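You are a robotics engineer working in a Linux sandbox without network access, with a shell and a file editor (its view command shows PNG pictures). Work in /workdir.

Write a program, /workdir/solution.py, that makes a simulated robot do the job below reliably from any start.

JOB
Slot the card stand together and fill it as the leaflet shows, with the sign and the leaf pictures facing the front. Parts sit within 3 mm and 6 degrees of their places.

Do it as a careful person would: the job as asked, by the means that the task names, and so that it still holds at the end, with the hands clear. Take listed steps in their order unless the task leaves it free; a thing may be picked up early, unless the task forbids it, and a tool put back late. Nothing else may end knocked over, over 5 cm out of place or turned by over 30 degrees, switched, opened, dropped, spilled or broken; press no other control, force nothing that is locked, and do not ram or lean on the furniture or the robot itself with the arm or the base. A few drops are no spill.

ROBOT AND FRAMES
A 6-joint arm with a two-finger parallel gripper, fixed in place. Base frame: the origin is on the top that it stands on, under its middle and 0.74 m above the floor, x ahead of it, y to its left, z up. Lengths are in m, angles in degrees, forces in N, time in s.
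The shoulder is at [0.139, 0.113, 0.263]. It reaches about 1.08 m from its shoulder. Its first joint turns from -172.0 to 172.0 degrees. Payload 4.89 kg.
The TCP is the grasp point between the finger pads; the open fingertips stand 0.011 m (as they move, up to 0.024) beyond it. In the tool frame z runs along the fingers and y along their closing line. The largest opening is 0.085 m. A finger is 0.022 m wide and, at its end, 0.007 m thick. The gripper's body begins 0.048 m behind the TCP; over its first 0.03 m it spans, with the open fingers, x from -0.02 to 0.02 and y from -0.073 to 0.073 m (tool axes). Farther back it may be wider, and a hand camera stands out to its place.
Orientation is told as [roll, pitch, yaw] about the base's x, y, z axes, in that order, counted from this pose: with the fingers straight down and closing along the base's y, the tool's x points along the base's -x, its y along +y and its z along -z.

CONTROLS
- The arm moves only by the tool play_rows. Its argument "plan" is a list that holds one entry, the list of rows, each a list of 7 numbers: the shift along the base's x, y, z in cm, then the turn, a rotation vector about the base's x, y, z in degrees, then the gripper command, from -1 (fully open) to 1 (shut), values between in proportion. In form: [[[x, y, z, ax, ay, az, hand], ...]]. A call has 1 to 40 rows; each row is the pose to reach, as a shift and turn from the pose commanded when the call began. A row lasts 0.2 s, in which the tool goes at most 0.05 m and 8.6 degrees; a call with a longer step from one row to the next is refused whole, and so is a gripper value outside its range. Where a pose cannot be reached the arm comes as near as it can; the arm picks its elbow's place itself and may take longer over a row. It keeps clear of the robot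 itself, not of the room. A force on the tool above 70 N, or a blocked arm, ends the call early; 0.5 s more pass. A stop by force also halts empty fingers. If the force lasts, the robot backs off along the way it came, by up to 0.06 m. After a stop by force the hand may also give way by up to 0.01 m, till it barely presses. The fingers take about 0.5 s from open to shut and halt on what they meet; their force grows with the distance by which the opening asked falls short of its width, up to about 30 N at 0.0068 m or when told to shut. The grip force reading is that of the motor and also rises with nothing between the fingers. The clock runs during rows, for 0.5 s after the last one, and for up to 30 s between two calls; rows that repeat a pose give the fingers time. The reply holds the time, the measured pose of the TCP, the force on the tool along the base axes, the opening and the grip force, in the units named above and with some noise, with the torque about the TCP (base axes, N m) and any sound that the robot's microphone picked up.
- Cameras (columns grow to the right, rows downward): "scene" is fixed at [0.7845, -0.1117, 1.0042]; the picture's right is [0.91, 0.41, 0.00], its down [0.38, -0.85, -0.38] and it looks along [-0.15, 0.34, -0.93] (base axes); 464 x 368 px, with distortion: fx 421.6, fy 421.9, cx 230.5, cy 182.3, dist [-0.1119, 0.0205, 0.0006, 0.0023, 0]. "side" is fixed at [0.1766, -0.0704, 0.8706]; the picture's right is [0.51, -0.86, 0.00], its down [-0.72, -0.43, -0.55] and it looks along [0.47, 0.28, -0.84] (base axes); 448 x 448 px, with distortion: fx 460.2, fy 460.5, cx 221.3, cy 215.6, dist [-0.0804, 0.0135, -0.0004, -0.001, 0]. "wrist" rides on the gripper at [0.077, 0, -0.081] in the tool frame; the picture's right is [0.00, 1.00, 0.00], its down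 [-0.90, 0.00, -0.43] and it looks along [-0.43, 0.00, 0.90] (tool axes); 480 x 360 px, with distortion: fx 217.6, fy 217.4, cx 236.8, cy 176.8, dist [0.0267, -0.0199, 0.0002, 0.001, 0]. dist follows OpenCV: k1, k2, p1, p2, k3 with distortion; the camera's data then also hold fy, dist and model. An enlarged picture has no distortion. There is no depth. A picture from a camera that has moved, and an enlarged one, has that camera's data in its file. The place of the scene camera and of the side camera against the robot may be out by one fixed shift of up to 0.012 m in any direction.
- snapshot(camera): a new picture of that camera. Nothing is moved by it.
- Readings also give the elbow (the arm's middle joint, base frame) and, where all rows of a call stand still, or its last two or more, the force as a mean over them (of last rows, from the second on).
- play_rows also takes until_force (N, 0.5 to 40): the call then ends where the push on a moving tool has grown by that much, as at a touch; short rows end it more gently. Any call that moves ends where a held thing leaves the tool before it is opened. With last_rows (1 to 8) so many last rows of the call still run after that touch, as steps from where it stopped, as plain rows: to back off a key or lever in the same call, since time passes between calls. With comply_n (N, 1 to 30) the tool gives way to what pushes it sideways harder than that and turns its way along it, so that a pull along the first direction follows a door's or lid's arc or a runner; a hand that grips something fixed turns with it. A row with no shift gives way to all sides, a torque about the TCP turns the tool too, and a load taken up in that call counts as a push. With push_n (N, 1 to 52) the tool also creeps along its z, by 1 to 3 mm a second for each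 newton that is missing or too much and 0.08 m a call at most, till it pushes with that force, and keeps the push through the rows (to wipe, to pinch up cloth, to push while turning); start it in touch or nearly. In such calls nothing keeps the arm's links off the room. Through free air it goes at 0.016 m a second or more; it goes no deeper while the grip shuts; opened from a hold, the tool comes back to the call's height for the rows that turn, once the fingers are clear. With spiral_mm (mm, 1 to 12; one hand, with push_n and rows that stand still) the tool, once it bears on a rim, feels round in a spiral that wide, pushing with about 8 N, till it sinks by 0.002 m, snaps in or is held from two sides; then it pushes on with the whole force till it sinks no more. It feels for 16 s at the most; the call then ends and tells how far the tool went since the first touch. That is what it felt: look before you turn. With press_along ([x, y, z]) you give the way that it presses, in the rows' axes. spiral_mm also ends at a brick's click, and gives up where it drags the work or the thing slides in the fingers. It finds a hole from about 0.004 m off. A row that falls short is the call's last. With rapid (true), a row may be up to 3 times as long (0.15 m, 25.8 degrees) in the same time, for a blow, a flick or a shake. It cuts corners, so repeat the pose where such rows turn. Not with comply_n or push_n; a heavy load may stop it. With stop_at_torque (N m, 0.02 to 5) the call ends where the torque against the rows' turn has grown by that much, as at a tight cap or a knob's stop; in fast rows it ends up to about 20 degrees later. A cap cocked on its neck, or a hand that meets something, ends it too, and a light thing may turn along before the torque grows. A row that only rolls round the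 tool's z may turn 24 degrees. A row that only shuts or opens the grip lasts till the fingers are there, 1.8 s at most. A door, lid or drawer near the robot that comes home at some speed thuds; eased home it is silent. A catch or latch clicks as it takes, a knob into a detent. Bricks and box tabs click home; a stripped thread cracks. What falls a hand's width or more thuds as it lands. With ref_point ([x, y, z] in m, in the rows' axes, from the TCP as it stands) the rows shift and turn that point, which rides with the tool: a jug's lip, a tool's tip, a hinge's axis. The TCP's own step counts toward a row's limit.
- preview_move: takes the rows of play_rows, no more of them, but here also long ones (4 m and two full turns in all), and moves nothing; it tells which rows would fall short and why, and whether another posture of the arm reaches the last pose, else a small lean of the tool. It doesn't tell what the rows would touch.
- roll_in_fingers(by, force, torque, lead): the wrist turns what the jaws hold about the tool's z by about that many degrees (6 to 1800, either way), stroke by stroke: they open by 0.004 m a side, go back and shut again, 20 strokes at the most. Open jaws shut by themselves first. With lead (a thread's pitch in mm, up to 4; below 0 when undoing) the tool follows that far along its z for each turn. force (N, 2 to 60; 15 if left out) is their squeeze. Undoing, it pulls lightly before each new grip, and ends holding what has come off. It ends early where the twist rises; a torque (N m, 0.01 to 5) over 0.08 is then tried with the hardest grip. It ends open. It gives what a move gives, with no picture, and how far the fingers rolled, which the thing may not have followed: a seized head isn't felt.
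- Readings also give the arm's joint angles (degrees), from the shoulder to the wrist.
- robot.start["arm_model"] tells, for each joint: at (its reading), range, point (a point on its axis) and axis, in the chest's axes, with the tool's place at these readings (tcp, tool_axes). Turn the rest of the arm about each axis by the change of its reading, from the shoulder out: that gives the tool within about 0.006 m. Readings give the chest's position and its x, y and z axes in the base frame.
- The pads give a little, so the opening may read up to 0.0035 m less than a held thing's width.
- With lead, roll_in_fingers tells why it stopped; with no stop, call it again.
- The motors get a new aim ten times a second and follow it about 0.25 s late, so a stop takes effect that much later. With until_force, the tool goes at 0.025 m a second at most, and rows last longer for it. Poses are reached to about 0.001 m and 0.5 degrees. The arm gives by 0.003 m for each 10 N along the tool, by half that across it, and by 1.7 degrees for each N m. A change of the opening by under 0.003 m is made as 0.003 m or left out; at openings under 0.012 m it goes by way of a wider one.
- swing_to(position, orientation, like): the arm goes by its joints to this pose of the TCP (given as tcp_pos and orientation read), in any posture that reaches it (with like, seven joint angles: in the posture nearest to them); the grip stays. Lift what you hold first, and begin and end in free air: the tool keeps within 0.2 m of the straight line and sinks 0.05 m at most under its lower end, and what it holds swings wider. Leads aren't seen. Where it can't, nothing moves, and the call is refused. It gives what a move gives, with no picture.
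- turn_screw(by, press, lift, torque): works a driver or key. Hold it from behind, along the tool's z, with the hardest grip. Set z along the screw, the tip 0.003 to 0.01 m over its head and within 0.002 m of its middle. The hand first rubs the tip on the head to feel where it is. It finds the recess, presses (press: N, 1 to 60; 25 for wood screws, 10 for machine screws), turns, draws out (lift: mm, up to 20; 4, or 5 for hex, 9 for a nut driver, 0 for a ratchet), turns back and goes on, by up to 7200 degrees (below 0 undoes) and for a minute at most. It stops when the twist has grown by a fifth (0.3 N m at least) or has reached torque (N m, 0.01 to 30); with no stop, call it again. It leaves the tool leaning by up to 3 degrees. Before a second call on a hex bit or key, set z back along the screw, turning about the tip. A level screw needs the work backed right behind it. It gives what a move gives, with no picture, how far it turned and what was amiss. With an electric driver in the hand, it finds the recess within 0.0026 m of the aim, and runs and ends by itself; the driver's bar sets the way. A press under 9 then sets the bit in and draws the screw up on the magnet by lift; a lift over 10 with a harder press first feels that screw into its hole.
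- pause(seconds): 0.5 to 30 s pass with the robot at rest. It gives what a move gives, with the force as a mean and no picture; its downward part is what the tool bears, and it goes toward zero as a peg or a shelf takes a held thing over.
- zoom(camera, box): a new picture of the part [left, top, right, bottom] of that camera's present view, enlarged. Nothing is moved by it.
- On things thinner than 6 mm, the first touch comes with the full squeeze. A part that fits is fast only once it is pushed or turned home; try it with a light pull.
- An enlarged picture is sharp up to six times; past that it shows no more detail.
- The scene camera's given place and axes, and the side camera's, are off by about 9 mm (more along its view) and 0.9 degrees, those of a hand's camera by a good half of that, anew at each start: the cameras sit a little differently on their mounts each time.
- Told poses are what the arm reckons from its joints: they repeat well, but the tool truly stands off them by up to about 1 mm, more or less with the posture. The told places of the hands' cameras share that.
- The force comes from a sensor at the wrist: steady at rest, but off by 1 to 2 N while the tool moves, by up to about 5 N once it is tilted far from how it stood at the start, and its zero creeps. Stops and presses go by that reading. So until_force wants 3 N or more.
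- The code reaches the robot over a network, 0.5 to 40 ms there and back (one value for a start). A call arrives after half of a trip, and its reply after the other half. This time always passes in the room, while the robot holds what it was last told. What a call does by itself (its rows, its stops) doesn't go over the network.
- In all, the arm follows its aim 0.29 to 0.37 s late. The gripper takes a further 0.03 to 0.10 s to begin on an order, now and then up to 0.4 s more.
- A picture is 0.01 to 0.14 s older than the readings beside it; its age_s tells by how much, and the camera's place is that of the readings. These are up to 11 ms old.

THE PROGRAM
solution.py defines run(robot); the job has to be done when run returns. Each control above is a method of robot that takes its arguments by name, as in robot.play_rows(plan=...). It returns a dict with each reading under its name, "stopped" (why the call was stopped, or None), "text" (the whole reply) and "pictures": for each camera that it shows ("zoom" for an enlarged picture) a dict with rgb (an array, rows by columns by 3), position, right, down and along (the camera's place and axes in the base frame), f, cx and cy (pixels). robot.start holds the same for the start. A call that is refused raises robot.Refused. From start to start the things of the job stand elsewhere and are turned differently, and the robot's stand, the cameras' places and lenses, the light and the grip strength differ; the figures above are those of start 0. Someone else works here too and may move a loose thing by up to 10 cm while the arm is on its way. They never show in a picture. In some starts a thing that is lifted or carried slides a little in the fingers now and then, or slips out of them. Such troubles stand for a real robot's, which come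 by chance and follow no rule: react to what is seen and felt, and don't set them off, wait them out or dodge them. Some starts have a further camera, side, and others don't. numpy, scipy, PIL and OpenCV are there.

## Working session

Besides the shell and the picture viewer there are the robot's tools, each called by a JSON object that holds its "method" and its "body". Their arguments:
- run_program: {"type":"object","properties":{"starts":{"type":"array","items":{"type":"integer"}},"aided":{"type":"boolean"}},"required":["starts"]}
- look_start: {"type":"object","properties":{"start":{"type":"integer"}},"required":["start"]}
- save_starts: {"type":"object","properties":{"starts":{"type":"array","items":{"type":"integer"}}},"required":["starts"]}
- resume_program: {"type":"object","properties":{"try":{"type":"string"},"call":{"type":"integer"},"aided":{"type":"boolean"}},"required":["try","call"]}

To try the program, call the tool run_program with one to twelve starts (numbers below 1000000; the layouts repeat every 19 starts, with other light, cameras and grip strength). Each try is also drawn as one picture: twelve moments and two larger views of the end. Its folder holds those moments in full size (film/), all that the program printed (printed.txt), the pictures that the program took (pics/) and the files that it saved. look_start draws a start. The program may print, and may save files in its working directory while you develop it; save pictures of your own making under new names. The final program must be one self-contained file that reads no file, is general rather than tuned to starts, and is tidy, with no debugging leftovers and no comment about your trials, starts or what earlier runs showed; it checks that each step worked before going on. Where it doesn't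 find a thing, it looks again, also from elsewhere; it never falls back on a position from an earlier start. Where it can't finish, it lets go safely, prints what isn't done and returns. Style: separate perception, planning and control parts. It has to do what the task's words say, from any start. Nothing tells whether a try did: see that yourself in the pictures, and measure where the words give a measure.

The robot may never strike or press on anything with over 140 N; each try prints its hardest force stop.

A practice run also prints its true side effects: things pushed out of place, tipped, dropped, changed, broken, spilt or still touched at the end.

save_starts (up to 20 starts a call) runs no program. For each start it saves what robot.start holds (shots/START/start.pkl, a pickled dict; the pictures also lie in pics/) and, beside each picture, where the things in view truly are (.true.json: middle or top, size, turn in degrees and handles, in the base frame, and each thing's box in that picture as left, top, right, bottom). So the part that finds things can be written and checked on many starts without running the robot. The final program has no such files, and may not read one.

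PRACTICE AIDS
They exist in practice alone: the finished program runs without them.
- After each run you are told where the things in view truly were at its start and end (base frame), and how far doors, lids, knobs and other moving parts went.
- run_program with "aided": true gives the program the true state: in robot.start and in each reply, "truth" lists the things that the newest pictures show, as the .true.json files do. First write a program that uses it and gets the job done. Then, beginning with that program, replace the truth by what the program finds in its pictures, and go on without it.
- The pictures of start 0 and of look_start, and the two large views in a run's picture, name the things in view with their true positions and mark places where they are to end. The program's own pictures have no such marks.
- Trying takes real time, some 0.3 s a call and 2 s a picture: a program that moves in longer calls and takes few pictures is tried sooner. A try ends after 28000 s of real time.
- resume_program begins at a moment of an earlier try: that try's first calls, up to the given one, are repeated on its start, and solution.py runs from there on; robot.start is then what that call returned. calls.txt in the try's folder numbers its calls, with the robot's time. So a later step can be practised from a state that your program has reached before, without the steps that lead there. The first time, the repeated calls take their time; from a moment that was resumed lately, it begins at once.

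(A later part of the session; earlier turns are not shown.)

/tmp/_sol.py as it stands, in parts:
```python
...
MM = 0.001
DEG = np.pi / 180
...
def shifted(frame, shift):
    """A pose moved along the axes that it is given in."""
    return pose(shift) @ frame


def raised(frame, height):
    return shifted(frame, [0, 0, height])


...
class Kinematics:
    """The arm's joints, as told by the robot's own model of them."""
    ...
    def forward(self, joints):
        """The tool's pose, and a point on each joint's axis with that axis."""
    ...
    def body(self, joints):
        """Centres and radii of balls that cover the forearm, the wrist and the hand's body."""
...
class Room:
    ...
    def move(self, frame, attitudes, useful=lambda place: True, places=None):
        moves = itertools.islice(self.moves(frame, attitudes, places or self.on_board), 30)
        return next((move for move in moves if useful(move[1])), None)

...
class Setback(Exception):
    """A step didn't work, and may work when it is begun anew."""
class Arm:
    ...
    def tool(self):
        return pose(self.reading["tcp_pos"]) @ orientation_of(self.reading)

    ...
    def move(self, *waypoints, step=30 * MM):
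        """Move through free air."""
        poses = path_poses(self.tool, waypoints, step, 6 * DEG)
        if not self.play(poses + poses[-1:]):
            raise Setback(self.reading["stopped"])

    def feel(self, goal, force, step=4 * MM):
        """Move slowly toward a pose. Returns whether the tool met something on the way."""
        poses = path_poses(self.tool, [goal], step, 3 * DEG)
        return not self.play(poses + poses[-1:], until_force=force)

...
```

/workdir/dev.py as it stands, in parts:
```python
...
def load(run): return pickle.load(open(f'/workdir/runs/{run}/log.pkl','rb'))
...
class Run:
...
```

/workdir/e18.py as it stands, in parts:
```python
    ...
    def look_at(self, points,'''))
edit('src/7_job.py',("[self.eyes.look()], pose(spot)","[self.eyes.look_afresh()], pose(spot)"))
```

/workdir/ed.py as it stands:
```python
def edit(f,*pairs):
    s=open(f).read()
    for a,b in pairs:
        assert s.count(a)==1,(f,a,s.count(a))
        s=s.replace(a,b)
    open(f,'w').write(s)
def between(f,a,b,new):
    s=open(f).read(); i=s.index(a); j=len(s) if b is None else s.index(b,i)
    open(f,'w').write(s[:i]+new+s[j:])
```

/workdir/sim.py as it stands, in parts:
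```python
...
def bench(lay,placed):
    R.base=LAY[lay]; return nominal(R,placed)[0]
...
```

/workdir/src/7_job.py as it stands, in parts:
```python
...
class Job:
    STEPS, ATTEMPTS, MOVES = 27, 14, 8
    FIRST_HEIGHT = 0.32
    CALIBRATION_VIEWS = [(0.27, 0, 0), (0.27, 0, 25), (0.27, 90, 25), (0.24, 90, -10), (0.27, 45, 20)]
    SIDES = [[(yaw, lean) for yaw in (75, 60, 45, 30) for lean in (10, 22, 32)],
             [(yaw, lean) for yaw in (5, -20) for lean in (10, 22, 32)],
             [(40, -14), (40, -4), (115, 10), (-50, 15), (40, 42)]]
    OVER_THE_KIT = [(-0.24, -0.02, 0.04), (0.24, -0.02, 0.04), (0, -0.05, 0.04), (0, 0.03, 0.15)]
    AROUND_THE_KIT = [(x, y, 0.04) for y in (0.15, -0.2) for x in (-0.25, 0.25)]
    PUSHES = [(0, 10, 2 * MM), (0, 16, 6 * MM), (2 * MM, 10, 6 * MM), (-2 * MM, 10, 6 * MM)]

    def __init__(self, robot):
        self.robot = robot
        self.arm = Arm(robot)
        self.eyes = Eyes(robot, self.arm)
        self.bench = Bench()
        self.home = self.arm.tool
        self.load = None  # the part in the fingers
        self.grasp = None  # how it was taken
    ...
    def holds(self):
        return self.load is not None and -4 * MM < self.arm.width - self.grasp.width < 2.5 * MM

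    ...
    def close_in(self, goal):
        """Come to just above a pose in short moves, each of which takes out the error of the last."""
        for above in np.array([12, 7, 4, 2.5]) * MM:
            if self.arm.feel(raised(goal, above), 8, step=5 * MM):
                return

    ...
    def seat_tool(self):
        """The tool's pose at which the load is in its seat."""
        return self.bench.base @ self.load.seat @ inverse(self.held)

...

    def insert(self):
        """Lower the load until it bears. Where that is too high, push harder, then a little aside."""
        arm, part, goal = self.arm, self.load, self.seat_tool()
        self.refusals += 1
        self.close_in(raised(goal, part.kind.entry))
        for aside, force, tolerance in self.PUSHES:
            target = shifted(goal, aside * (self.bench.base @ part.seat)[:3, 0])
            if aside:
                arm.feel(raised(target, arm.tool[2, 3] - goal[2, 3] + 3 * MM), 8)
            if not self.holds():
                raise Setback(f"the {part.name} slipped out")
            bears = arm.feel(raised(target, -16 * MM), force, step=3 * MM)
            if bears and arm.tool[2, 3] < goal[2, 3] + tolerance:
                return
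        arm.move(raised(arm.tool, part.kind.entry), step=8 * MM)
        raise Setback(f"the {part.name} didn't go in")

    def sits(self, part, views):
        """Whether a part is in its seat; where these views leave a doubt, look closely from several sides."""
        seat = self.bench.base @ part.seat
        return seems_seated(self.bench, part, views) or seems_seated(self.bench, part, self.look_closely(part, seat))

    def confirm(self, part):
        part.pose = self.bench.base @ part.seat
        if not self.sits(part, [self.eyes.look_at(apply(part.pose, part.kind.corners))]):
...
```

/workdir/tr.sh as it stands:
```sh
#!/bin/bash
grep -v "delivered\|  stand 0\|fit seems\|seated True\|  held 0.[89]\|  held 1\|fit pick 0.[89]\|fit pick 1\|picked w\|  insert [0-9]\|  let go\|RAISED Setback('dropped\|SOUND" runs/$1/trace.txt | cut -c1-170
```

```bash
cd /workdir && sed -n '/== plain rail 2/,$p' runs/043_start1008/trace.txt | grep -v "fit seems" | cut -c1-210 | head -70
```

```text
[120] == plain rail 2 [ 0.  0. 64.] 0
[122]     fit pick 1.00/40/19 
[127]   picked w 0.0059 [ 0.2  -0.11  0.04  0.   -0.01 -0.05]
[129]   stand 0 0.90/578/20 [-0.01 -0.06  0.27 -0.1   0.02 -0.03]
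[131]   held 0.95/20/11 1 [-0.21  0.14 -0.18  0.   -0.5  -0.06]
[132]   stand 0 0.92/525/21 [-0.02  0.04 -0.21 -0.1  -0.03 -0.01]
[143] insert RAISED Setback("the plain rail 2 didn't go in")
[143] install RAISED Setback("the plain rail 2 didn't go in")
[145]   stand 0 0.91/580/21 [-0.5  -0.09  0.08 -0.06 -0.08 -0.05]
[147]   held 0.88/21/7 1 [-0.72  0.2   8.64 -0.01  0.2  -0.44]
[148]   stand 0 0.92/540/22 [-0.18  0.06  0.21 -0.11 -0.08 -0.03]
[153]   insert 5 [ 0.59  0.2  -4.86  0.09  0.15  0.02] [0.1, 0.6, 1.9]
[153]   let go 0.0059 c=[760.74 236.18 105.24] up=[-0.  0.  1.] yaw=-0 [0.1, 0.6, 1.9]
[156]   seated True 1
[156] == plain rail 3 [ 0.  0. 64.] 0
[158]     fit pick 1.00/40/19 
[163]   picked w 0.0059 [-0.3   0.06  0.04 -0.01 -0.03 -0.08]
[165]   stand 0 0.87/592/18 [ 0.15 -0.03 -0.18 -0.05 -0.07  0.04]
[167]   held 0.95/21/11 1 [ 0.13  0.3   0.94 -0.   -0.22 -0.08]
[168]   stand 0 0.88/562/18 [-0.01 -0.15  0.08 -0.06 -0.07 -0.  ]
[173]   insert 5 [ 0.    0.17  1.07 -0.   -0.28 -0.1 ] [1.3, 0.4, 0.5]
[173]   let go 0.0059 c=[760.1  262.01 131.07] up=[ 0. -0.  1.] yaw=-0 [1.3, 0.4, 0.5]
[176]   seated True 1
[176] == plain rail 4 [ 0.  0. 64.] 0
[178]     fit pick 1.00/40/16 
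[183]   picked w 0.0059 [-0.57  0.15  0.04 -0.01 -0.04  0.04]
[185]   stand 0 0.86/525/17 [-0.1   0.01 -0.32  0.02 -0.03 -0.01]
[187]   held 0.96/24/14 1 [ 0.02  0.24  2.12  0.   -0.3  -0.06]
[188]   stand 0 0.85/519/16 [ 0.15 -0.1   0.09  0.06  0.   -0.01]
[199] insert RAISED Setback("the plain rail 4 didn't go in")
[199] install RAISED Setback("the plain rail 4 didn't go in")
[201]   stand 0 0.82/487/15 [-0.39 -0.13 -0.09 -0.03  0.02  0.01]
[203]   held 0.73/22/8 1 [ 0.52  1.1   1.65 -0.01  0.46 -0.09]
[204]   stand 0 0.84/482/16 [ 0.11  0.22  0.07  0.    0.04 -0.  ]
[215] insert RAISED Setback("the plain rail 4 didn't go in")
[215] install RAISED Setback("the plain rail 4 didn't go in")
[216]    STOP stopped in row 28: the force on the tool passed its limit at 70 N (the readings are from after the stop); the commanded pose is now the measured one [0.5256, 0.229, 0.1233] [-1.2, 0.2, 4.0] 0.0059
[216] install RAISED Setback('stopped in row 28: the force on the tool passed its limit at 70 N (the readings are from after the stop); the commanded pose is now the measured one')
[217] install RAISED Setback('the arm fell short')
[218] install RAISED Setback('the arm fell short')
[219]    STOP stopped in row 31: the force on the tool passed its limit at 91 N (the readings are from after the stop); the commanded pose is now the measured one [0.5442, 0.1706, 0.1441] [0.2, 0.2, -1.0] 0.005
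[219] install RAISED Setback('stopped in row 31: the force on the tool passed its limit at 91 N (the readings are from after the stop); the commanded pose is now the measured one')
[220] install RAISED Setback('the arm fell short')
[221] install RAISED Setback('the arm fell short')
[222] install RAISED Setback('the arm fell short')
[223] install RAISED Setback('the arm fell short')
[224] install RAISED Setback('the arm fell short')
[225] install RAISED Setback('the arm fell short')
[228]   held 0.42/17/-2 1 [ 1.33 -0.45  1.07 -0.01 -0.73 -0.31]
[234]   let go 0.0059 c=[580.64 307.11  26.93] up=[0. 0. 1.] yaw=30 [1.8, 0.5, -0.2]
[242]    find_fallen plain rail 4 0.75/335/14 c=[585.55 307.83  39.86] up=[-0. -0.  1.] yaw=30 7s
[242]    refit_fallen plain rail 4 0.74/334/14 c=[585.55 307.82  39.86] up=[-0. -0.  1.] yaw=30 9s
[242] == plain rail 4 [ 0.  0. 64.] 0
[244]     fit pick 0.86/36/12 
[249]   picked w 0.0059 [-0.1   0.14 -0.03 -0.01 -0.06 -0.02]
[251]   stand 0 None 
[257]   stand 0.2 None 
[263]   stand 0.2 None 
[269]   stand 0.2 None 
[275]   stand 0.2 None 
[281]   stand 0.2 None 
[287]   stand 0.2 None 
[293]   stand 0.2 None 
[299]   stand 0.2 None 
[305]   stand 0.2 None 
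[305] install RAISED Impasse("the stand wasn't found")
[307]   held 0.92/24/13 1 [-0.21  0.32 -0.09  0.    0.01 -0.1 ]
[313]   let go 0.0059 c=[580.47 306.94  39.63] up=[ 0. -0.  1.] yaw=30 [1.1, 0.8, 0.0]
[321]    find_fallen plain rail 4 0.71/324/13 c=[580.6  306.41  39.7 ] up=[ 0. -0.  1.] yaw=30 7s
[321]    refit_fallen plain rail 4 0.72/325/13 c=[580.61 306.42  39.69] up=[ 0. -0.  1.] yaw=30 9s
```

View /workdir/runs/043_start1008/film.png

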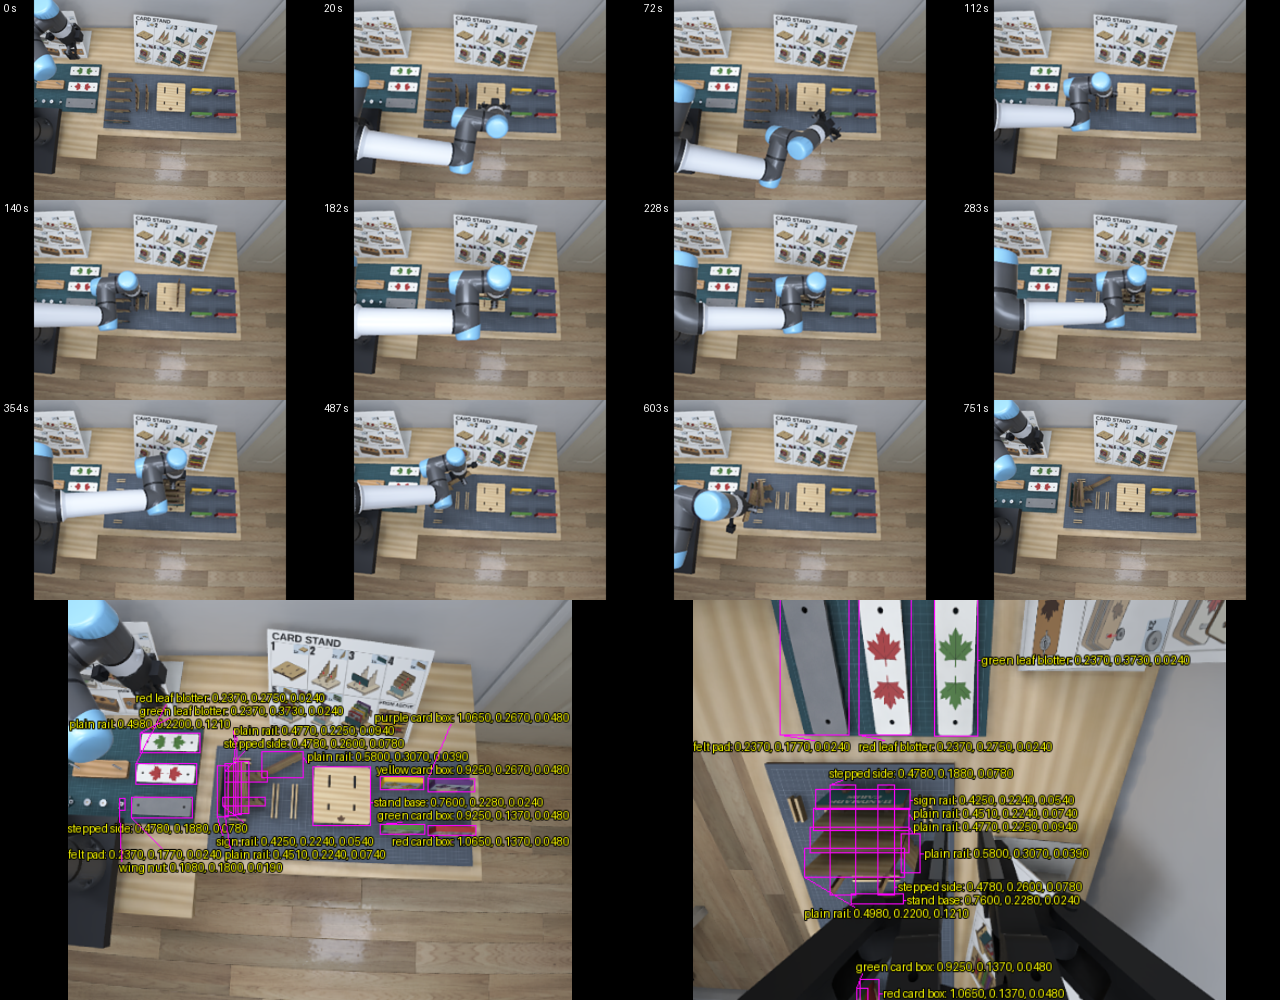

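```bash
cd /workdir && cat > t74.py <<'E'
import pickle,sys
L=pickle.load(open(f'runs/{sys.argv[1]}/log.pkl','rb'))
for rg in sys.argv[2:]:
  a,b=map(int,rg.split('-'))
  for i in range(a,b+1):
    n,k,r=L[i]
    if n=='play_rows': print(i,k.get('until_force','-'),len(k['plan'][0]),'to',[round(x*10,1) for x in k['plan'][0][-1][:3]],[round(x*1000,1) for x in r['tcp_pos']],r['orientation'],r['force'],r['moment'],r['width'],(r['stopped'] or '')[11:40])
  print()
E
python t74.py 043_start1008 130-153 169-173 186-216
```

```text
130 - 3 to [-0.3, 0.2, -48.2] [760.3, 235.7, 210.6] [0.0, 0.0, -0.1] [0.9, 0.6, -0.7] [-0.09, 0.11, 0.02] 0.0059 
133 8 6 to [1.3, 0.2, -22.8] [761.5, 235.7, 188.2] [0.0, 0.4, 0.3] [0.2, -0.1, -0.5] [0.0, 0.01, 0.0] 0.0059 
134 8 3 to [0.1, 0.2, -5.4] [762.3, 236.5, 182.3] [-0.1, 0.3, -0.1] [0.6, -0.9, 0.1] [0.05, 0.09, 0.02] 0.0059 
135 8 2 to [-0.7, -0.6, -2.5] [761.3, 235.9, 180.2] [-0.1, 0.3, -0.3] [0.8, 0.8, -0.1] [-0.14, 0.1, 0.0] 0.0059 
136 8 2 to [0.3, 0.0, -1.9] [761.5, 235.9, 177.6] [-0.1, 0.3, 0.2] [0.4, 0.4, -1.0] [-0.06, 0.04, 0.01] 0.0059 
137 10 18 to [0.1, 0.0, -49.8] [762.3, 235.9, 147.6] [0.0, 0.2, 0.2] [-0.2, -0.3, 1.5] [0.02, -0.03, 0.01] 0.0059 row 14: the force on the tool
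138 16 8 to [-0.7, 0.0, -19.8] [762.6, 236.1, 134.8] [0.0, 0.0, 0.2] [0.0, -0.7, 15.0] [0.02, 0.13, 0.0] 0.0059 
139 8 2 to [1.0, -0.2, 3.0] [762.7, 236.1, 134.7] [-0.1, 0.6, -0.1] [0.8, 0.3, 8.4] [-0.06, -0.04, 0.08] 0.0059 
140 10 4 to [0.9, -0.2, -6.9] [763.8, 235.7, 130.9] [0.3, 0.3, 0.0] [-0.9, 1.2, 15.0] [0.04, 0.08, 0.02] 0.0059 
141 8 3 to [-4.2, 0.2, 3.0] [760.3, 235.7, 131.3] [0.1, 0.3, -0.1] [1.8, 0.6, 8.8] [-0.08, 0.04, 0.01] 0.0059 
142 10 3 to [-0.7, 0.2, -3.5] [760.1, 236.0, 130.9] [-0.3, 0.3, 0.0] [1.9, 1.2, 14.8] [-0.07, 0.04, 0.01] 0.0059 
143 - 6 to [0.0, 0.0, 32.0] [758.3, 235.8, 154.7] [-0.4, 0.7, -0.1] [0.9, 0.3, -1.5] [-0.06, 0.13, 0.0] 0.0059 
144 - 9 to [3.3, 0.1, 104.1] [761.2, 236.1, 259.3] [0.1, 0.3, 0.4] [0.5, -0.9, -1.2] [0.12, 0.07, -0.01] 0.0059 
146 - 3 to [-0.1, -0.3, -48.4] [761.3, 235.9, 210.5] [0.1, 0.3, -0.1] [1.1, -0.1, -0.3] [0.0, 0.13, 0.02] 0.0059 
149 8 8 to [0.2, -0.2, -31.0] [761.5, 235.8, 179.4] [0.1, 0.3, 0.4] [0.9, 0.4, -0.7] [-0.08, 0.12, 0.02] 0.0059 
150 8 2 to [-0.0, -0.1, -4.9] [761.4, 235.0, 174.9] [0.1, 0.3, 0.4] [0.1, 0.7, -0.3] [-0.1, 0.0, 0.01] 0.0059 
151 8 2 to [0.1, 0.7, -3.4] [761.3, 235.6, 171.3] [-0.4, -0.2, 0.4] [0.2, 0.0, -0.7] [-0.01, 0.01, 0.01] 0.0059 
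152 8 2 to [0.2, 0.1, -1.3] [761.5, 235.5, 170.2] [0.1, 0.3, 0.4] [0.8, 0.5, -1.0] [-0.08, 0.09, 0.0] 0.0059 
153 10 18 to [-0.0, 0.2, -50.7] [762.2, 235.8, 130.6] [0.1, 0.3, 0.4] [0.1, 0.6, 1.9] [-0.09, 0.01, 0.02] 0.0059 row 17: the force on the tool

169 8 6 to [0.0, -0.7, -24.8] [760.8, 261.1, 206.4] [0.0, 0.5, -0.1] [0.9, -0.2, -0.8] [0.02, 0.12, 0.02] 0.0059 
170 8 2 to [-0.3, 0.4, -4.4] [759.2, 262.4, 202.3] [0.0, 0.0, -0.1] [0.3, 0.5, -0.4] [-0.08, 0.03, 0.01] 0.0059 
171 8 2 to [1.3, -0.9, -3.3] [761.7, 261.3, 199.1] [0.0, 0.5, 0.4] [0.5, 0.1, -0.3] [-0.02, 0.06, 0.01] 0.0059 
172 8 2 to [-1.2, 0.2, -1.6] [760.5, 261.2, 197.6] [0.0, 0.5, -0.1] [0.4, 0.1, 0.2] [-0.03, 0.05, 0.02] 0.0059 
173 10 18 to [0.0, 0.3, -50.6] [760.2, 261.7, 164.1] [0.0, 0.0, -0.1] [1.3, 0.4, 0.5] [-0.03, 0.14, 0.02] 0.0059 row 15: the force on the tool

186 - 2 to [-0.0, -0.4, -8.3] [759.8, 287.8, 250.3] [0.1, -0.1, -0.1] [0.4, -0.2, -0.2] [0.0, 0.06, 0.01] 0.0059 
189 8 6 to [0.2, -0.3, -24.9] [760.0, 287.1, 225.4] [0.1, -0.1, -0.1] [0.0, 0.0, -1.0] [-0.03, -0.01, 0.03] 0.0059 
190 8 3 to [0.0, 0.4, -5.0] [760.0, 287.5, 220.3] [0.1, 0.2, 0.3] [0.8, 0.1, -0.1] [-0.03, 0.09, 0.0] 0.0059 
191 8 2 to [0.0, 0.0, -2.9] [760.0, 287.3, 218.1] [0.1, 0.2, -0.2] [0.9, 0.7, -0.4] [-0.12, 0.12, 0.01] 0.0059 
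192 8 2 to [0.0, 0.2, -2.2] [760.1, 287.3, 216.0] [0.1, 0.2, -0.2] [0.8, 0.1, -0.4] [-0.02, 0.12, 0.02] 0.0059 
193 10 18 to [-0.1, 0.2, -50.6] [760.4, 288.3, 183.6] [-0.3, -0.2, 0.1] [0.7, -0.2, 0.9] [-0.04, 0.09, -0.01] 0.0059 row 15: the force on the tool
194 16 8 to [-0.4, -0.8, -18.2] [760.9, 287.9, 173.3] [0.3, 0.1, 0.1] [-0.8, 1.6, 14.9] [0.0, -0.02, 0.0] 0.0059 
195 8 2 to [1.1, -0.4, 3.0] [760.7, 287.9, 173.2] [0.1, 0.2, -0.2] [-0.6, 1.8, 10.1] [0.06, -0.11, 0.08] 0.0059 
196 10 4 to [1.3, -0.4, -7.8] [763.5, 287.8, 168.1] [-0.2, 0.0, 0.1] [0.0, 2.7, 14.6] [-0.07, 0.11, -0.05] 0.0059 
197 8 3 to [-5.5, -0.3, 3.0] [757.8, 287.6, 167.8] [0.0, 0.1, 0.1] [1.6, 2.1, 7.2] [0.03, 0.05, -0.02] 0.0059 
198 10 2 to [0.2, -0.1, -2.4] [758.3, 287.4, 167.7] [0.2, 0.1, -0.3] [1.4, 1.4, 12.1] [0.05, 0.04, 0.06] 0.0059 
199 - 5 to [0.0, 0.0, 32.0] [756.5, 285.8, 193.5] [0.0, 0.6, -0.4] [0.8, 0.7, -0.7] [-0.11, 0.11, 0.01] 0.0059 
200 - 8 to [3.5, 1.7, 62.9] [759.7, 287.8, 255.5] [0.0, 0.1, 0.1] [0.9, 0.0, -0.7] [-0.01, 0.12, -0.01] 0.0059 
202 - 2 to [-0.1, -0.4, -7.2] [759.8, 287.9, 248.8] [0.0, 0.1, 0.1] [0.1, 0.6, 0.0] [-0.1, 0.02, 0.01] 0.0059 
205 8 7 to [-1.0, -1.4, -25.1] [759.0, 285.5, 223.9] [0.0, -0.4, -0.4] [0.1, -0.2, -0.5] [0.02, 0.01, 0.01] 0.0059 
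206 8 3 to [-0.2, 1.0, -5.2] [758.9, 286.7, 218.8] [0.0, -0.4, 0.1] [0.8, -0.3, -0.2] [0.03, 0.11, 0.01] 0.0059 
207 8 2 to [-0.1, -0.2, -3.1] [759.3, 286.7, 215.8] [0.0, 0.1, 0.1] [0.0, 0.0, -0.5] [-0.02, -0.01, 0.0] 0.0059 
208 8 2 to [-0.5, -0.2, -1.6] [757.9, 286.4, 214.1] [0.0, -0.4, 0.1] [0.8, -0.3, -0.2] [0.02, 0.1, 0.01] 0.0059 
209 10 18 to [0.9, 0.1, -50.4] [759.6, 287.2, 167.6] [0.2, -0.4, 0.1] [0.8, 3.2, 7.7] [-0.02, 0.27, -0.02] 0.0059 
210 16 3 to [-0.8, -0.7, -3.9] [759.9, 287.4, 167.3] [0.0, -0.8, 0.1] [0.3, 3.5, 14.3] [-0.05, 0.13, -0.01] 0.0059 
211 8 2 to [0.9, -0.9, 3.0] [759.8, 287.1, 167.2] [0.2, -0.2, 0.1] [0.2, 5.1, 8.9] [0.17, -0.03, -0.01] 0.0059 
212 10 3 to [1.0, -0.6, -3.5] [760.8, 286.8, 167.3] [0.3, -0.2, 0.1] [-0.7, 6.8, 14.5] [0.19, 0.03, -0.01] 0.0059 
213 8 3 to [-4.0, -0.3, 3.0] [757.3, 286.9, 167.3] [0.0, -0.5, 0.0] [1.8, 8.7, 9.8] [0.2, 0.13, -0.05] 0.0059 
214 10 3 to [-0.5, -0.4, -3.6] [756.9, 286.7, 166.3] [0.1, -0.5, 0.1] [1.7, 8.4, 15.2] [0.1, 0.08, -0.03] 0.0059 
215 - 6 to [0.0, 0.0, 32.0] [755.5, 283.9, 190.3] [-0.6, 0.0, 0.1] [1.1, 0.8, -3.0] [-0.04, 0.15, -0.02] 0.0059 
216 - 28 to [-232.5, -55.7, -86.1] [525.6, 229.0, 123.3] [-0.7, 0.1, -89.9] [-1.2, 0.2, 4.0] [-0.07, 0.29, 0.02] 0.0059 row 28: the force on the tool
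```

```bash
cd /workdir && cat > t75.py <<'E'
import pickle,glob,re,numpy as np
out=[]
for d in sorted(glob.glob('runs/0[2-9]*/log.pkl')):
    run=d.split('/')[1]
    if int(run[:3])<24: continue
    L=pickle.load(open(d,'rb')); T=open(f'runs/{run}/trace.txt').read().splitlines()
    ev=[(int(re.match(r'\[(\d+)\]',l).group(1)),l) for l in T if re.match(r'\[(\d+)\]',l)]
    for i,(n,k,r) in enumerate(L):
        if n=='play_rows' and k.get('until_force')==10 and L[i-1][1].get('until_force')==8 and len(k['plan'][0])>=9 and k['plan'][0][-1][2]<-2.4:
            if L[i-2][1].get('until_force') in(10,16): continue
            goal=L[i-1][2]['tcp_pos'][2]*1000+k['plan'][0][-1][2]*10+16
            seq=[];j=i
            while j<len(L) and L[j][1].get('until_force'):
                q=L[j][2]
                if L[j][1]['until_force']!=8: seq.append((round(q['tcp_pos'][2]*1000-goal,1),q['force'][2],bool(q['stopped'])))
                j+=1
            name=[l for t,l in ev if t<=i and '==' in l][-1].split('== ')[1].split(' [')[0]
            after=[l for t,l in ev if t>=j-1 and ('seated ' in l and 'fit' not in l or 'RAISED' in l or '==' in l)]
            res='ok' if after and ('seated True' in after[0] or len(after)>1 and 'seated True' in after[1]) else (after[0][after[0].index(']')+1:][:45] if after else '?')
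            out.append((run,i,name,seq,res))
pickle.dump(out,open('/tmp/ins.pkl','wb'))
E
python t75.py; python - <<'E'
import pickle,numpy as np
O=pickle.load(open('/tmp/ins.pkl','rb')); print(len(O))
for kind in('side','rail','box'):
    z=np.array([o[3][0][0] for o in O if kind in o[2] and o[4]=='ok'])
    print(kind,len(z),np.percentile(z,[0,1,10,50,90,97,99,100]).round(1), 'second push',sum(len(o[3])>1 for o in O if kind in o[2]))
for o in O:
    if o[4]!='ok' or len(o[3])>2 or (len(o[3])>1 and o[3][0][0]>4): print(o[0],o[1],o[2][-12:],[(a,b,int(c)) for a,b,c in o[3]],o[4][:30])
E
```

```text
582
side 106 [-2.7  0.   0.6  1.   1.5 12.1 12.2 12.3] second push 8
rail 263 [-4.9 -0.2  0.2  1.   2.7  4.8  7.1 13.3] second push 58
box 200 [-3.3 -3.1 -0.7  0.   0.6  0.8  0.8  2.3] second push 2
027_start44 177 sign rail [(5.0, 1.9, 1), (4.0, -0.7, 1)] ok
027_start44 242 plain rail 2 [(5.6, 2.1, 1), (4.4, -0.2, 1)] ok
027_start48 76 stepped side [(12.2, 1.0, 1), (11.9, 2.1, 1), (0.8, 1.1, 1)] ok
027_start48 256 plain rail 4 [(13.3, 2.0, 1), (13.0, 1.4, 1), (1.2, 1.3, 1)] ok
027_start49 276 plain rail 3 [(8.2, 1.2, 1), (8.2, 1.0, 1), (8.3, 0.7, 1), (8.2, 0.7, 1)]  insert RAISED Setback("the pl
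028_start51 190 plain rail 2 [(4.4, 1.4, 1), (3.3, 0.1, 1)] ok
028_start52 79 stepped side [(12.1, 1.6, 1), (0.9, 2.1, 1)] ok
028_start52 213 plain rail 1 [(7.8, 1.4, 1), (7.6, 1.3, 1), (8.1, 1.3, 1), (7.8, 1.6, 1)]  insert RAISED Setback("the pl
028_start53 310 plain rail 3 [(5.3, 0.1, 1), (2.6, -1.5, 1)] ok
030_start60 115 sign rail [(6.6, -1.1, 1), (-0.4, -0.5, 1)] ok
030_start60 165 plain rail 2 [(7.9, 1.4, 1), (5.4, -0.6, 1)] ok
030_start62 170 plain rail 3 [(7.5, 1.9, 1), (7.3, 1.4, 1), (7.4, 1.1, 1), (7.1, 1.2, 1)]  insert RAISED Setback("the pl
030_start62 187 plain rail 3 [(7.7, 1.5, 1), (7.6, 1.1, 1), (7.6, 0.9, 1), (7.7, 1.2, 1)]  insert RAISED Setback("the pl
030_start62 227 plain rail 3 [(6.1, 1.1, 1), (6.3, 1.9, 1), (6.7, 1.3, 1), (6.0, 1.1, 1)]  insert RAISED Setback("the pl
030_start62 305 low card box [(-4.4, 1.5, 1)]    seated False 1
031_start65 269 een card box [(7.3, 1.2, 1), (7.3, 2.1, 1), (7.3, 1.5, 1), (7.3, 1.5, 1)]  insert RAISED Setback("the gr
031_start67 181 plain rail 4 [(4.8, 1.1, 1), (4.8, 1.6, 1)] ok
034_start77 55 stepped side [(7.3, 0.6, 1), (-2.2, 1.7, 1)] ok
034_start77 77 stepped side [(12.1, 1.1, 1), (12.1, 1.6, 1), (12.1, 1.2, 1), (0.9, 1.7, 1)] ok
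034_start77 146 plain rail 1 [(5.2, 1.5, 1), (5.2, 2.3, 1)] ok
034_start77 167 plain rail 2 [(6.7, 2.1, 1), (6.7, 2.6, 1), (6.7, 1.3, 1), (6.5, 2.5, 1)]  insert RAISED Setback("the pl
036_start101 96 sign rail [(9.0, 0.4, 1), (8.3, 0.5, 1), (8.0, 0.7, 1), (0.0, 0.8, 1)] ok
036_start101 161 plain rail 3 [(5.2, -0.1, 1), (0.8, 0.9, 1)]    seated False 1
039_start107 157 plain rail 3 [(5.6, 0.8, 1), (5.6, 1.5, 1)]    seated False 1
039_start111 55 stepped side [(6.3, 0.4, 1), (6.0, 1.6, 1), (6.0, 1.2, 1), (5.9, 1.2, 1)] ok
039_start113 55 stepped side [(12.3, 0.9, 1), (1.3, 1.5, 1)] ok
039_start115 76 stepped side [(11.9, 1.3, 1), (8.1, -0.4, 1), (1.0, -0.6, 1)] ok
039_start117 76 stepped side [(10.4, -0.3, 1), (1.1, 1.2, 1)] ok
043_start1008 137 plain rail 2 [(3.8, 1.5, 1), (-9.0, 15.0, 0), (-12.9, 15.0, 0), (-12.9, 14.8, 0)]  insert RAISED Setback("the pl
043_start1008 193 plain rail 4 [(2.2, 0.9, 1), (-8.1, 14.9, 0), (-13.3, 14.6, 0), (-13.7, 12.1, 0)]  insert RAISED Setback("the pl
043_start1008 209 plain rail 4 [(-12.1, 7.7, 0), (-12.4, 14.3, 0), (-12.4, 14.5, 0), (-13.4, 15.2, 0)]  insert RAISED Setback("the pl
```

```bash
cd /workdir && cat > e19.py <<'E'
from ed import edit, between
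edit('src/7_job.py',
("    PUSHES = [(0, 10, 2 * MM), (0, 16, 6 * MM), (2 * MM, 10, 6 * MM), (-2 * MM, 10, 6 * MM)]\n",
 """    PUSHES = [  # force, and in mm: how far aside, how far past the seat at most, how far short of it at most
        (10, 0, 14, 2), (14, 0, 6, 6), (10, 2, 6, 6), (10, -2, 6, 6)]
"""))
between('src/7_job.py','    def insert(self):','    def sits(self','''    def insert(self):
        """Lower the load until it bears. Where that is too high, push harder, then a little aside.

        A push that makes the load slide in the fingers ends without a stop, but with a lasting force.
        """
        arm, part, goal = self.arm, self.load, self.seat_tool()
        self.refusals += 1
        unloaded = arm.reading["force"][2]
        self.close_in(raised(goal, part.kind.entry))
        for force, aside, past, short in self.PUSHES:
            target = shifted(goal, aside * MM * (self.bench.base @ part.seat)[:3, 0])
            if aside:
                arm.feel(raised(target, arm.tool[2, 3] - goal[2, 3] + 3 * MM), 8)
            if not self.holds():
                raise Setback(f"the {part.name} slipped out")
            bears = arm.feel(raised(target, -past * MM), force, step=3 * MM) or arm.reading["force"][2] > unloaded + 4
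            if arm.tool[2, 3] < goal[2, 3] + short * MM:
                if bears:
                    return
                break
        arm.move(raised(arm.tool, part.kind.entry), step=8 * MM)
        raise Setback(f"the {part.name} didn't go in")

''')
E
python e19.py; ./tr.sh 043_start1002; ./tr.sh 043_start1027; sed -n '/\[15[0-9]\]/p;/\[16[0-9]\]/p' runs/039_start107/trace.txt | cut -c1-150
```

```text
[13] calibrate [ 80.8  -1.  -82.3] [759.55 216.36   9.24   0.     0.     1.42] 1.00/924/18
[37] == right stepped side [10.  0. 82.] 0
[58] == left stepped side [10.  0. 82.] 0
[79] == sign rail [ 0.  0. 64.] 0
[99] == plain rail 1 [ 0.  0. 64.] 0
[119] == plain rail 2 [ 0.  0. 64.] 0
[126]    STOP stopped in row 7: the held thing left the tool; the commanded pose is now the measured one [0.4668, 0.1202, 0.0984] [0.3, 0.3, -0.4] 0.0
[126] pick RAISED Setback('stopped in row 7: the held thing left the tool; the commanded pose is now the measured one')
[126] install RAISED Setback('stopped in row 7: the held thing left the tool; the commanded pose is now the measured one')
[134]    find_fallen plain rail 2 0.75/65/12 c=[757.6  231.1  103.83] up=[-0.13 -0.06  0.99] yaw=6 6s
[140]    find_fallen plain rail 2 0.70/171/6 c=[759.74 218.95 109.88] up=[ 0.01 -0.    1.  ] yaw=-2 9s
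[140]    refit_fallen plain rail 2 0.70/171/6 c=[759.74 218.95 109.88] up=[ 0.01 -0.    1.  ] yaw=-2 12s
[146]    find_fallen plain rail 2 None  9s
[152]    find_fallen plain rail 2 0.96/249/21 c=[466.47 120.43  39.29] up=[0. 0. 1.] yaw=1 9s
[158]    refit_fallen plain rail 2 0.97/276/25 c=[466.29 120.42  39.93] up=[-0.  0.  1.] yaw=1 2s
[158] == plain rail 2 [ 0.  0. 64.] 0
[178] == plain rail 3 [ 0.  0. 64.] 0
[186]    STOP stopped in row 9: the held thing left the tool; the commanded pose is now the measured one [0.5897, 0.2434, 0.197] [0.1, 0.1, 0.1] 0.0
[186] install RAISED Setback('stopped in row 9: the held thing left the tool; the commanded pose is now the measured one')
[194]    find_fallen plain rail 3 0.91/355/18 c=[545.61 242.45  39.29] up=[0.   0.01 1.  ] yaw=1 9s
[200]    refit_fallen plain rail 3 0.96/274/25 c=[545.49 242.49  39.39] up=[0. 0. 1.] yaw=1 2s
[200] == plain rail 3 [ 0.  0. 64.] 0
[208]    STOP stopped in row 5: the held thing left the tool; the commanded pose is now the measured one [0.5945, 0.2427, 0.2029] [0.0, 0.0, 0.2] 0.0
[208] install RAISED Setback('stopped in row 5: the held thing left the tool; the commanded pose is now the measured one')
[216]    find_fallen plain rail 3 0.83/316/14 c=[559.82 273.08  13.49] up=[ 0.01 -1.   -0.08] yaw=5 10s
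[222]    refit_fallen plain rail 3 0.90/424/19 c=[560.29 272.71  12.56] up=[ 0. -1.  0.] yaw=5 3s
[222]   MOVE ('plain rail 3', 'edges', 60, 'slants', 0, 0, 'area', 81, 'c=[-164.73 -131.48    3.55] up=[ 0. -1.  0.] yaw=180') 22s
[222] == plain rail 3 [ 28. -16.  30.] 90
[248]    refit_fallen plain rail 3 0.92/427/18 c=[598.87  79.75  12.31] up=[ 0.    1.   -0.01] yaw=1 4s
[248]   MOVE ('plain rail 3', 'edges', 60, 'slants', 45, 45, 'area', 22, 'c=[-228.21   12.75   68.55] up=[-1.  0.  0.] yaw=90') 9s
[248] == plain rail 3 [-54.  19.  30.] 90
[258]    STOP stopped in row 1: the held thing left the tool; the commanded pose is now the measured one [0.5127, 0.223, 0.263] [-1.1, 0.2, -0.5] 0.0
[258] install RAISED Setback('stopped in row 1: the held thing left the tool; the commanded pose is now the measured one')
[266]    find_fallen plain rail 3 0.90/290/19 c=[532.27 224.7   76.9 ] up=[-1. -0.  0.] yaw=27 9s
[272]    refit_fallen plain rail 3 0.97/403/24 c=[532.17 224.71  77.42] up=[-1. -0.  0.] yaw=23 2s
[272]   MOVE ('plain rail 3', 'faces', 6, 'slants', 30, 60, 'area', 331, 'c=[-172.73 -131.45   30.55] up=[0. 0. 1.] yaw=180') 8s
[272] == plain rail 3 [-45.   0.  64.] 60
[296]    refit_fallen plain rail 3 0.98/305/25 c=[590.16  79.92  39.11] up=[ 0. -0.  1.] yaw=2 2s
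[296] == plain rail 3 [ 0.  0. 64.] 0
[316] == plain rail 4 [ 0.  0. 64.] 0
[336] == red card box [-9.  0. 86.] 23
[357] == yellow card box [33.  0. 85.] 8
[378] == green card box [ 0.  0. 84.] 0
[399] == purple card box [-24.   0.  86.] 30
[420] review begins
[426] REVIEW None
[13] calibrate [ 76.4   2.  -82.4] [759.71 230.55   8.82   0.     0.    -0.31] 1.00/932/18
[37] == right stepped side [10.  0. 82.] 0
[49]   held 0.77/111/12 2 [-0.48  0.49  0.63  0.    0.08 -0.35]
[58] == left stepped side [10.  0. 82.] 0
[79] == sign rail [ 0.  0. 64.] 0
[99] == plain rail 1 [ 0.  0. 64.] 0
[120] == plain rail 2 [ 0.  0. 64.] 0
[140] == plain rail 3 [ 0.  0. 64.] 0
[160] == plain rail 4 [ 0.  0. 64.] 0
[180] == red card box [-9.  0. 86.] 23
[201] == yellow card box [ 0.  0. 84.] 0
[209]    STOP stopped in row 8: the held thing left the tool; the commanded pose is now the measured one [0.8579, 0.2496, 0.2864] [0.3, -0.1, 0.0] 0.0
[209] install RAISED Setback('stopped in row 8: the held thing left the tool; the commanded pose is now the measured one')
[217]    find_fallen yellow card box 0.90/231/18 c=[900.92 303.09  23.45] up=[ 0.   -0.97 -0.22] yaw=0 8s
[225]    refit_fallen yellow card box 0.93/541/21 c=[899.84 303.84  25.46] up=[-0.   -0.97 -0.22] yaw=0 3s
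[225]   MOVE ('yellow card box', 'edges', 78, 'slants', 13, 0, 'area', 117, 'c=[-164.99   83.39    7.78] up=[ 0. -1.  0.] yaw=-180') 22s
[225] == yellow card box [-16. -16.  39.] 90
[253]    refit_fallen yellow card box 1.00/462/26 c=[596.3  314.57  16.45] up=[-0. -1. -0.] yaw=180 2s
[253]   MOVE ('yellow card box', 'edges', 78, 'slants', 45, 45, 'area', 162, 'c=[203.12 -36.28  54.28] up=[1. 0. 0.] yaw=0') 5s
[253] == yellow card box [ 48. -11.  39.] 90
[264]   held 0.77/53/10 2 [-1.51  1.75 -0.1  -0.1   0.09  0.3 ]
[280]    refit_fallen yellow card box 1.00/477/25 c=[963.66 194.25  62.49] up=[ 1.  0. -0.] yaw=-129 2s
[280]   MOVE ('yellow card box', 'faces', 15, 'slants', 30, 60, 'area', 281, 'c=[-180.79 -132.62   39.28] up=[0. 0. 1.] yaw=150') 3s
[280] == yellow card box [62.  0. 31.] 60
[293]    STOP stopped in row 3: the arm was blocked (forearm on something outside); the commanded pose is now the measured one [0.5226, 0.1342, 0.0696] [-1.0, -1.0, -1.7]
[294]    STOP stopped in row 3: the arm was blocked (forearm on something outside); the commanded pose is now the measured one [0.5228, 0.1343, 0.0707] [-1.1, -0.9, -1.6]
[296]    STOP stopped in row 2: the arm was blocked (forearm on something outside); the commanded pose is now the measured one [0.5223, 0.1335, 0.0708] [-0.9, -1.1, -1.8]
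[297]    STOP stopped in row 3: the arm was blocked (forearm on something outside); the commanded pose is now the measured one [0.5225, 0.1338, 0.0713] [-1.0, -1.1, -1.6]
[299]    STOP stopped in row 3: the arm was blocked (forearm on something outside); the commanded pose is now the measured one [0.5233, 0.1355, 0.069] [-1.1, -0.9, -1.4] 
[300]    STOP stopped in row 3: the arm was blocked (forearm on something outside); the commanded pose is now the measured one [0.5237, 0.136, 0.0693] [-1.0, -0.9, -1.6] 
[302]    STOP stopped in row 3: the arm was blocked (forearm on something outside); the commanded pose is now the measured one [0.5224, 0.1338, 0.0688] [-0.8, -0.6, -1.6]
[303]    STOP stopped in row 3: the arm was blocked (forearm on something outside); the commanded pose is now the measured one [0.5227, 0.1343, 0.0693] [-1.1, -1.0, -1.5]
[305]    STOP stopped in row 3: the arm was blocked (forearm on something outside); the commanded pose is now the measured one [0.5225, 0.1395, 0.0798] [-1.0, -1.1, -1.8]
[306]    STOP stopped in row 5: the arm was blocked (forearm on something outside); the commanded pose is now the measured one [0.5227, 0.1381, 0.0811] [-1.3, -1.0, -1.5]
[316]    refit_fallen yellow card box 1.00/471/25 c=[575.14 106.98  47.97] up=[-0. -0.  1.] yaw=149 4s
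[316] == yellow card box [ 0.  0. 84.] 0
[325]    STOP stopped in row 6: the held thing left the tool; the commanded pose is now the measured one [0.6043, 0.1248, 0.1453] [0.3, -0.1, 0.1] 0.0
[325] install RAISED Setback('stopped in row 6: the held thing left the tool; the commanded pose is now the measured one')
[333]    find_fallen yellow card box 0.99/322/24 c=[587.86 115.78  47.99] up=[-0.   -0.01  1.  ] yaw=137 7s
[341]    refit_fallen yellow card box 1.00/401/25 c=[588.43 116.49  47.85] up=[-0. -0.  1.] yaw=137 2s
[341] == yellow card box [ 0.  0. 84.] 0
[363] == green card box [ 0.  0. 84.] 0
[384] == purple card box [-24.   0.  86.] 30
[405] review begins
[411] REVIEW None
[151]   held 0.75/18/8 1 [-2.17  0.53 -2.37  0.    1.85 -0.09]
[152]   stand 0 0.86/497/17 [-0.18 -0.07  0.09 -0.07 -0.07  0.03]
[158]   insert 6 [ 0.57  0.14  5.65 -0.2  -0.06 -0.07] [0.4, 0.4, 1.5]
[158]   let go 0.0061 c=[761.23 262.5  136.43] up=[ 0. -0.  1.] yaw=-0 [0.4, 0.4, 1.5]
[161]     fit seems_seated 0.94/37/14 [ 2.45  0.23  0.09 -0.01  0.03 -0.08]
[161]     fit seems_seated 0.97/69/18 [ 2.13 -0.21  0.2  -0.16 -0.09 -0.11]
[161]     fit seems_seated 0.96/69/18 [ 1.85 -0.18 -0.37 -0.04 -0.19 -0.11]
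[161]   seated False 1
[167]     fit seems_seated 0.61/189/4 [ 3.22  1.24  3.99  1.31 -0.21 -0.1 ]
[167]     fit seems_seated 0.99/263/23 [ 2.14 -0.32  2.02 -0.05 -0.25 -0.17]
[167]     fit seems_seated 0.99/264/24 [ 2.13 -0.36 -3.86 -0.06 -0.24 -0.18]
[167]   seated False 3
[167] install RAISED Setback("the plain rail 3 isn't in its place")
```

```bash
cd /workdir && python t74.py 043_start1027 288-309 | cut -c1-150; cat > t76.py <<'E'
from devb import *
R=Run('043_start1027'); K=Kinematics(R.L[0][2])
for i in (289,293,306):
    r=R.L[i][2]
    if 'joint angles' not in r: continue
    q=np.array(r['joint angles'])[K.TURNING]*DEG; T,P,A=K.forward(q); print(i,r['joint angles'],r['elbow']); print(P*1000)
    c,rad=K.body(q); j=(c[:,2]-rad).argsort()[:4]; print(np.c_[c[j],rad[j]]*1000)
print(R.L[293][2]['text'])
E
python t76.py; ls runs/043_start1027/film; sed -n '290,296p' runs/043_start1027/calls.txt; grep -l "blocked" runs/*/trace.txt
```

```text
288 - 40 to [-408.0, -58.1, 103.4] [562.3, 136.2, 252.1] [-19.9, 54.9, 127.3] [-0.3, -0.6, -1.5] [0.02, -0.14, 0.04] 0.0147 
289 - 10 to [-37.1, -5.3, -178.0] [525.0, 131.0, 74.3] [-0.2, 60.2, 149.2] [-0.9, -0.4, -1.1] [0.01, -0.13, 0.07] 0.0147 
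292 8 4 to [-2.9, 2.2, -5.2] [522.1, 133.5, 69.7] [0.6, 67.0, 150.6] [-1.0, -1.1, -1.7] [-0.01, -0.2, 0.14] 0.0147 
293 8 3 to [0.0, -0.3, -5.6] [522.6, 134.2, 69.6] [0.5, 67.0, 150.5] [-1.0, -1.0, -1.7] [0.0, -0.21, 0.13] 0.0147 row 3: the arm was blocked (f
294 4 7 to [-0.5, -1.0, -26.5] [522.8, 134.3, 70.7] [0.0, 67.1, 150.1] [-1.1, -0.9, -1.6] [0.0, -0.2, 0.12] 0.0147 row 3: the arm was blocked (f
295 8 2 to [-1.2, -2.0, -1.6] [522.2, 133.0, 70.0] [0.3, 67.2, 149.9] [-1.2, -0.9, -1.4] [0.0, -0.17, 0.14] 0.0147 
296 8 3 to [-0.6, -0.7, -5.9] [522.3, 133.5, 70.8] [0.0, 67.2, 149.7] [-0.9, -1.1, -1.8] [0.01, -0.18, 0.14] 0.0147 row 2: the arm was blocked (f
297 4 7 to [-0.7, -1.2, -27.7] [522.5, 133.8, 71.3] [-0.5, 67.3, 149.2] [-1.0, -1.1, -1.6] [-0.02, -0.19, 0.15] 0.0147 row 3: the arm was blocked (f
298 8 2 to [0.1, 0.3, -2.2] [522.5, 134.3, 69.8] [0.3, 67.2, 150.1] [-1.1, -1.2, -1.6] [0.03, -0.19, 0.17] 0.0147 
299 8 3 to [0.1, -0.2, -5.7] [523.3, 135.5, 69.0] [-0.5, 66.9, 149.4] [-1.1, -0.9, -1.4] [0.01, -0.18, 0.11] 0.0147 row 3: the arm was blocked (f
300 4 7 to [-0.7, -1.4, -25.9] [523.7, 136.0, 69.3] [-1.2, 67.1, 148.9] [-1.0, -0.9, -1.6] [-0.02, -0.2, 0.12] 0.0147 row 3: the arm was blocked (f
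301 8 3 to [-2.6, -4.5, -0.2] [522.0, 131.3, 70.1] [-0.2, 67.1, 149.4] [-1.4, -0.7, -1.4] [-0.02, -0.18, 0.12] 0.0147 
302 8 3 to [-0.9, 0.2, -6.0] [522.4, 133.8, 68.8] [-0.7, 66.8, 149.5] [-0.8, -0.6, -1.6] [-0.03, -0.18, 0.06] 0.0147 row 3: the arm was blocked (f
303 4 7 to [-1.3, -2.3, -25.7] [522.7, 134.3, 69.3] [-0.6, 66.8, 149.5] [-1.1, -1.0, -1.5] [0.01, -0.21, 0.12] 0.0147 row 3: the arm was blocked (f
304 8 2 to [0.4, 0.6, -0.2] [522.8, 134.6, 69.1] [-0.7, 66.8, 149.5] [-1.3, -0.7, -1.6] [-0.01, -0.22, 0.1] 0.0147 
305 8 3 to [0.3, 0.3, -5.0] [522.5, 139.5, 79.8] [0.8, 67.2, 150.4] [-1.0, -1.1, -1.8] [-0.02, -0.22, 0.13] 0.0147 row 3: the arm was blocked (f
306 4 9 to [0.6, -4.6, -36.7] [522.7, 138.1, 81.1] [0.8, 67.2, 150.4] [-1.3, -1.0, -1.5] [0.02, -0.2, 0.14] 0.0147 row 5: the arm was blocked (f
307 - 3 to [0.0, 0.0, 0.0] [522.7, 138.1, 81.0] [0.8, 67.2, 150.4] [-1.1, -0.8, -1.2] [-0.03, -0.27, 0.1] 0.0248 
308 - 4 to [-23.8, 14.0, 41.6] [499.0, 152.1, 122.5] [0.8, 67.2, 150.4] [-0.7, -0.8, -1.3] [-0.05, -0.24, 0.07] 0.0248 
309 - 26 to [70.5, -87.1, 111.0] [569.4, 64.7, 233.6] [0.0, -9.9, 74.8] [0.2, -0.5, 0.5] [0.05, 0.04, 0.02] 0.0248 

289 [18.7, 55.2, 0.0, 135.0, 239.0, 131.0, -150.0] [0.3891, 0.118, 0.5049]
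[[ 60.1    0.   263.  ]
 [ 15.91 130.72 263.  ]
 [388.46 118.59 505.61]
 [322.74  96.34 119.77]
 [282.   216.65 119.76]
 [419.18 193.82 145.29]]
[[262.59 219.88 116.15  43.  ]
 [282.   216.65 119.76  43.  ]
 [289.86 193.44 119.76  43.  ]
 [297.72 170.23 119.77  43.  ]]
293 [20.8, 62.1, 0.0, 131.5, 249.7, 135.5, -154.6] [0.4091, 0.1401, 0.4618]
[[ 60.1    0.   263.  ]
 [ 11.15 129.01 263.  ]
 [408.78 140.   461.93]
 [322.64 107.27  80.88]
 [277.52 226.01  80.87]
 [409.34 199.79 124.77]]
[[258.87 229.72  74.66  43.  ]
 [277.52 226.01  80.87  43.  ]
 [286.22 203.1   80.87  43.  ]
 [294.93 180.2   80.87  43.  ]]
306 [21.6, 59.9, 0.0, 131.9, 247.4, 136.7, -153.8] [0.399, 0.1419, 0.476]
[[ 60.1    0.   263.  ]
 [  9.35 128.31 263.  ]
 [399.43 141.94 476.2 ]
 [324.93 112.43  92.45]
 [278.16 230.53  92.43]
 [410.06 204.49 136.2 ]]
[[259.5  234.22  86.24  43.  ]
 [278.16 230.53  92.43  43.  ]
 [287.18 207.75  92.44  43.  ]
 [296.2  184.97  92.44  43.  ]]
clock: 600.8
tcp_pos: [0.5226, 0.1342, 0.0696]
orientation: [0.5, 67.0, 150.5]
force: [-1.0, -1.0, -1.7]
moment: [0.0, -0.21, 0.13]
width: 0.0147
finger_force: 36.5
joint angles: [20.8, 62.1, 0.0, 131.5, 249.7, 135.5, -154.6]
elbow: [0.4091, 0.1401, 0.4618]
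joints allow a turn about the tool's z of: [330.0, -20.0]
the forearm leant on something, up to 80 N
chest position: [-0.0, -0.0001, 0.263]
chest axes: [[1.0, 0.0, 0.0003], [0.0, 1.0, 0.0003], [-0.0003, -0.0003, 1.0]]
hardest press of base, trunk or arm so far: 78 N
stops so far: 1
stopped in row 3: the arm was blocked (forearm on something outside); the commanded pose is now the measured one
00_0s.png
01_20s.png
02_91s.png
03_119s.png
04_148s.png
05_193s.png
06_268s.png
07_333s.png
08_414s.png
09_529s.png
10_744s.png
11_833s.png
290 597.5 s zoom
291 597.5 s zoom
292 599.8 s play_rows
293 600.8 s play_rows
294 601.8 s play_rows
295 602.8 s play_rows
296 603.7 s play_rows
runs/043_start1027/trace.txt
```

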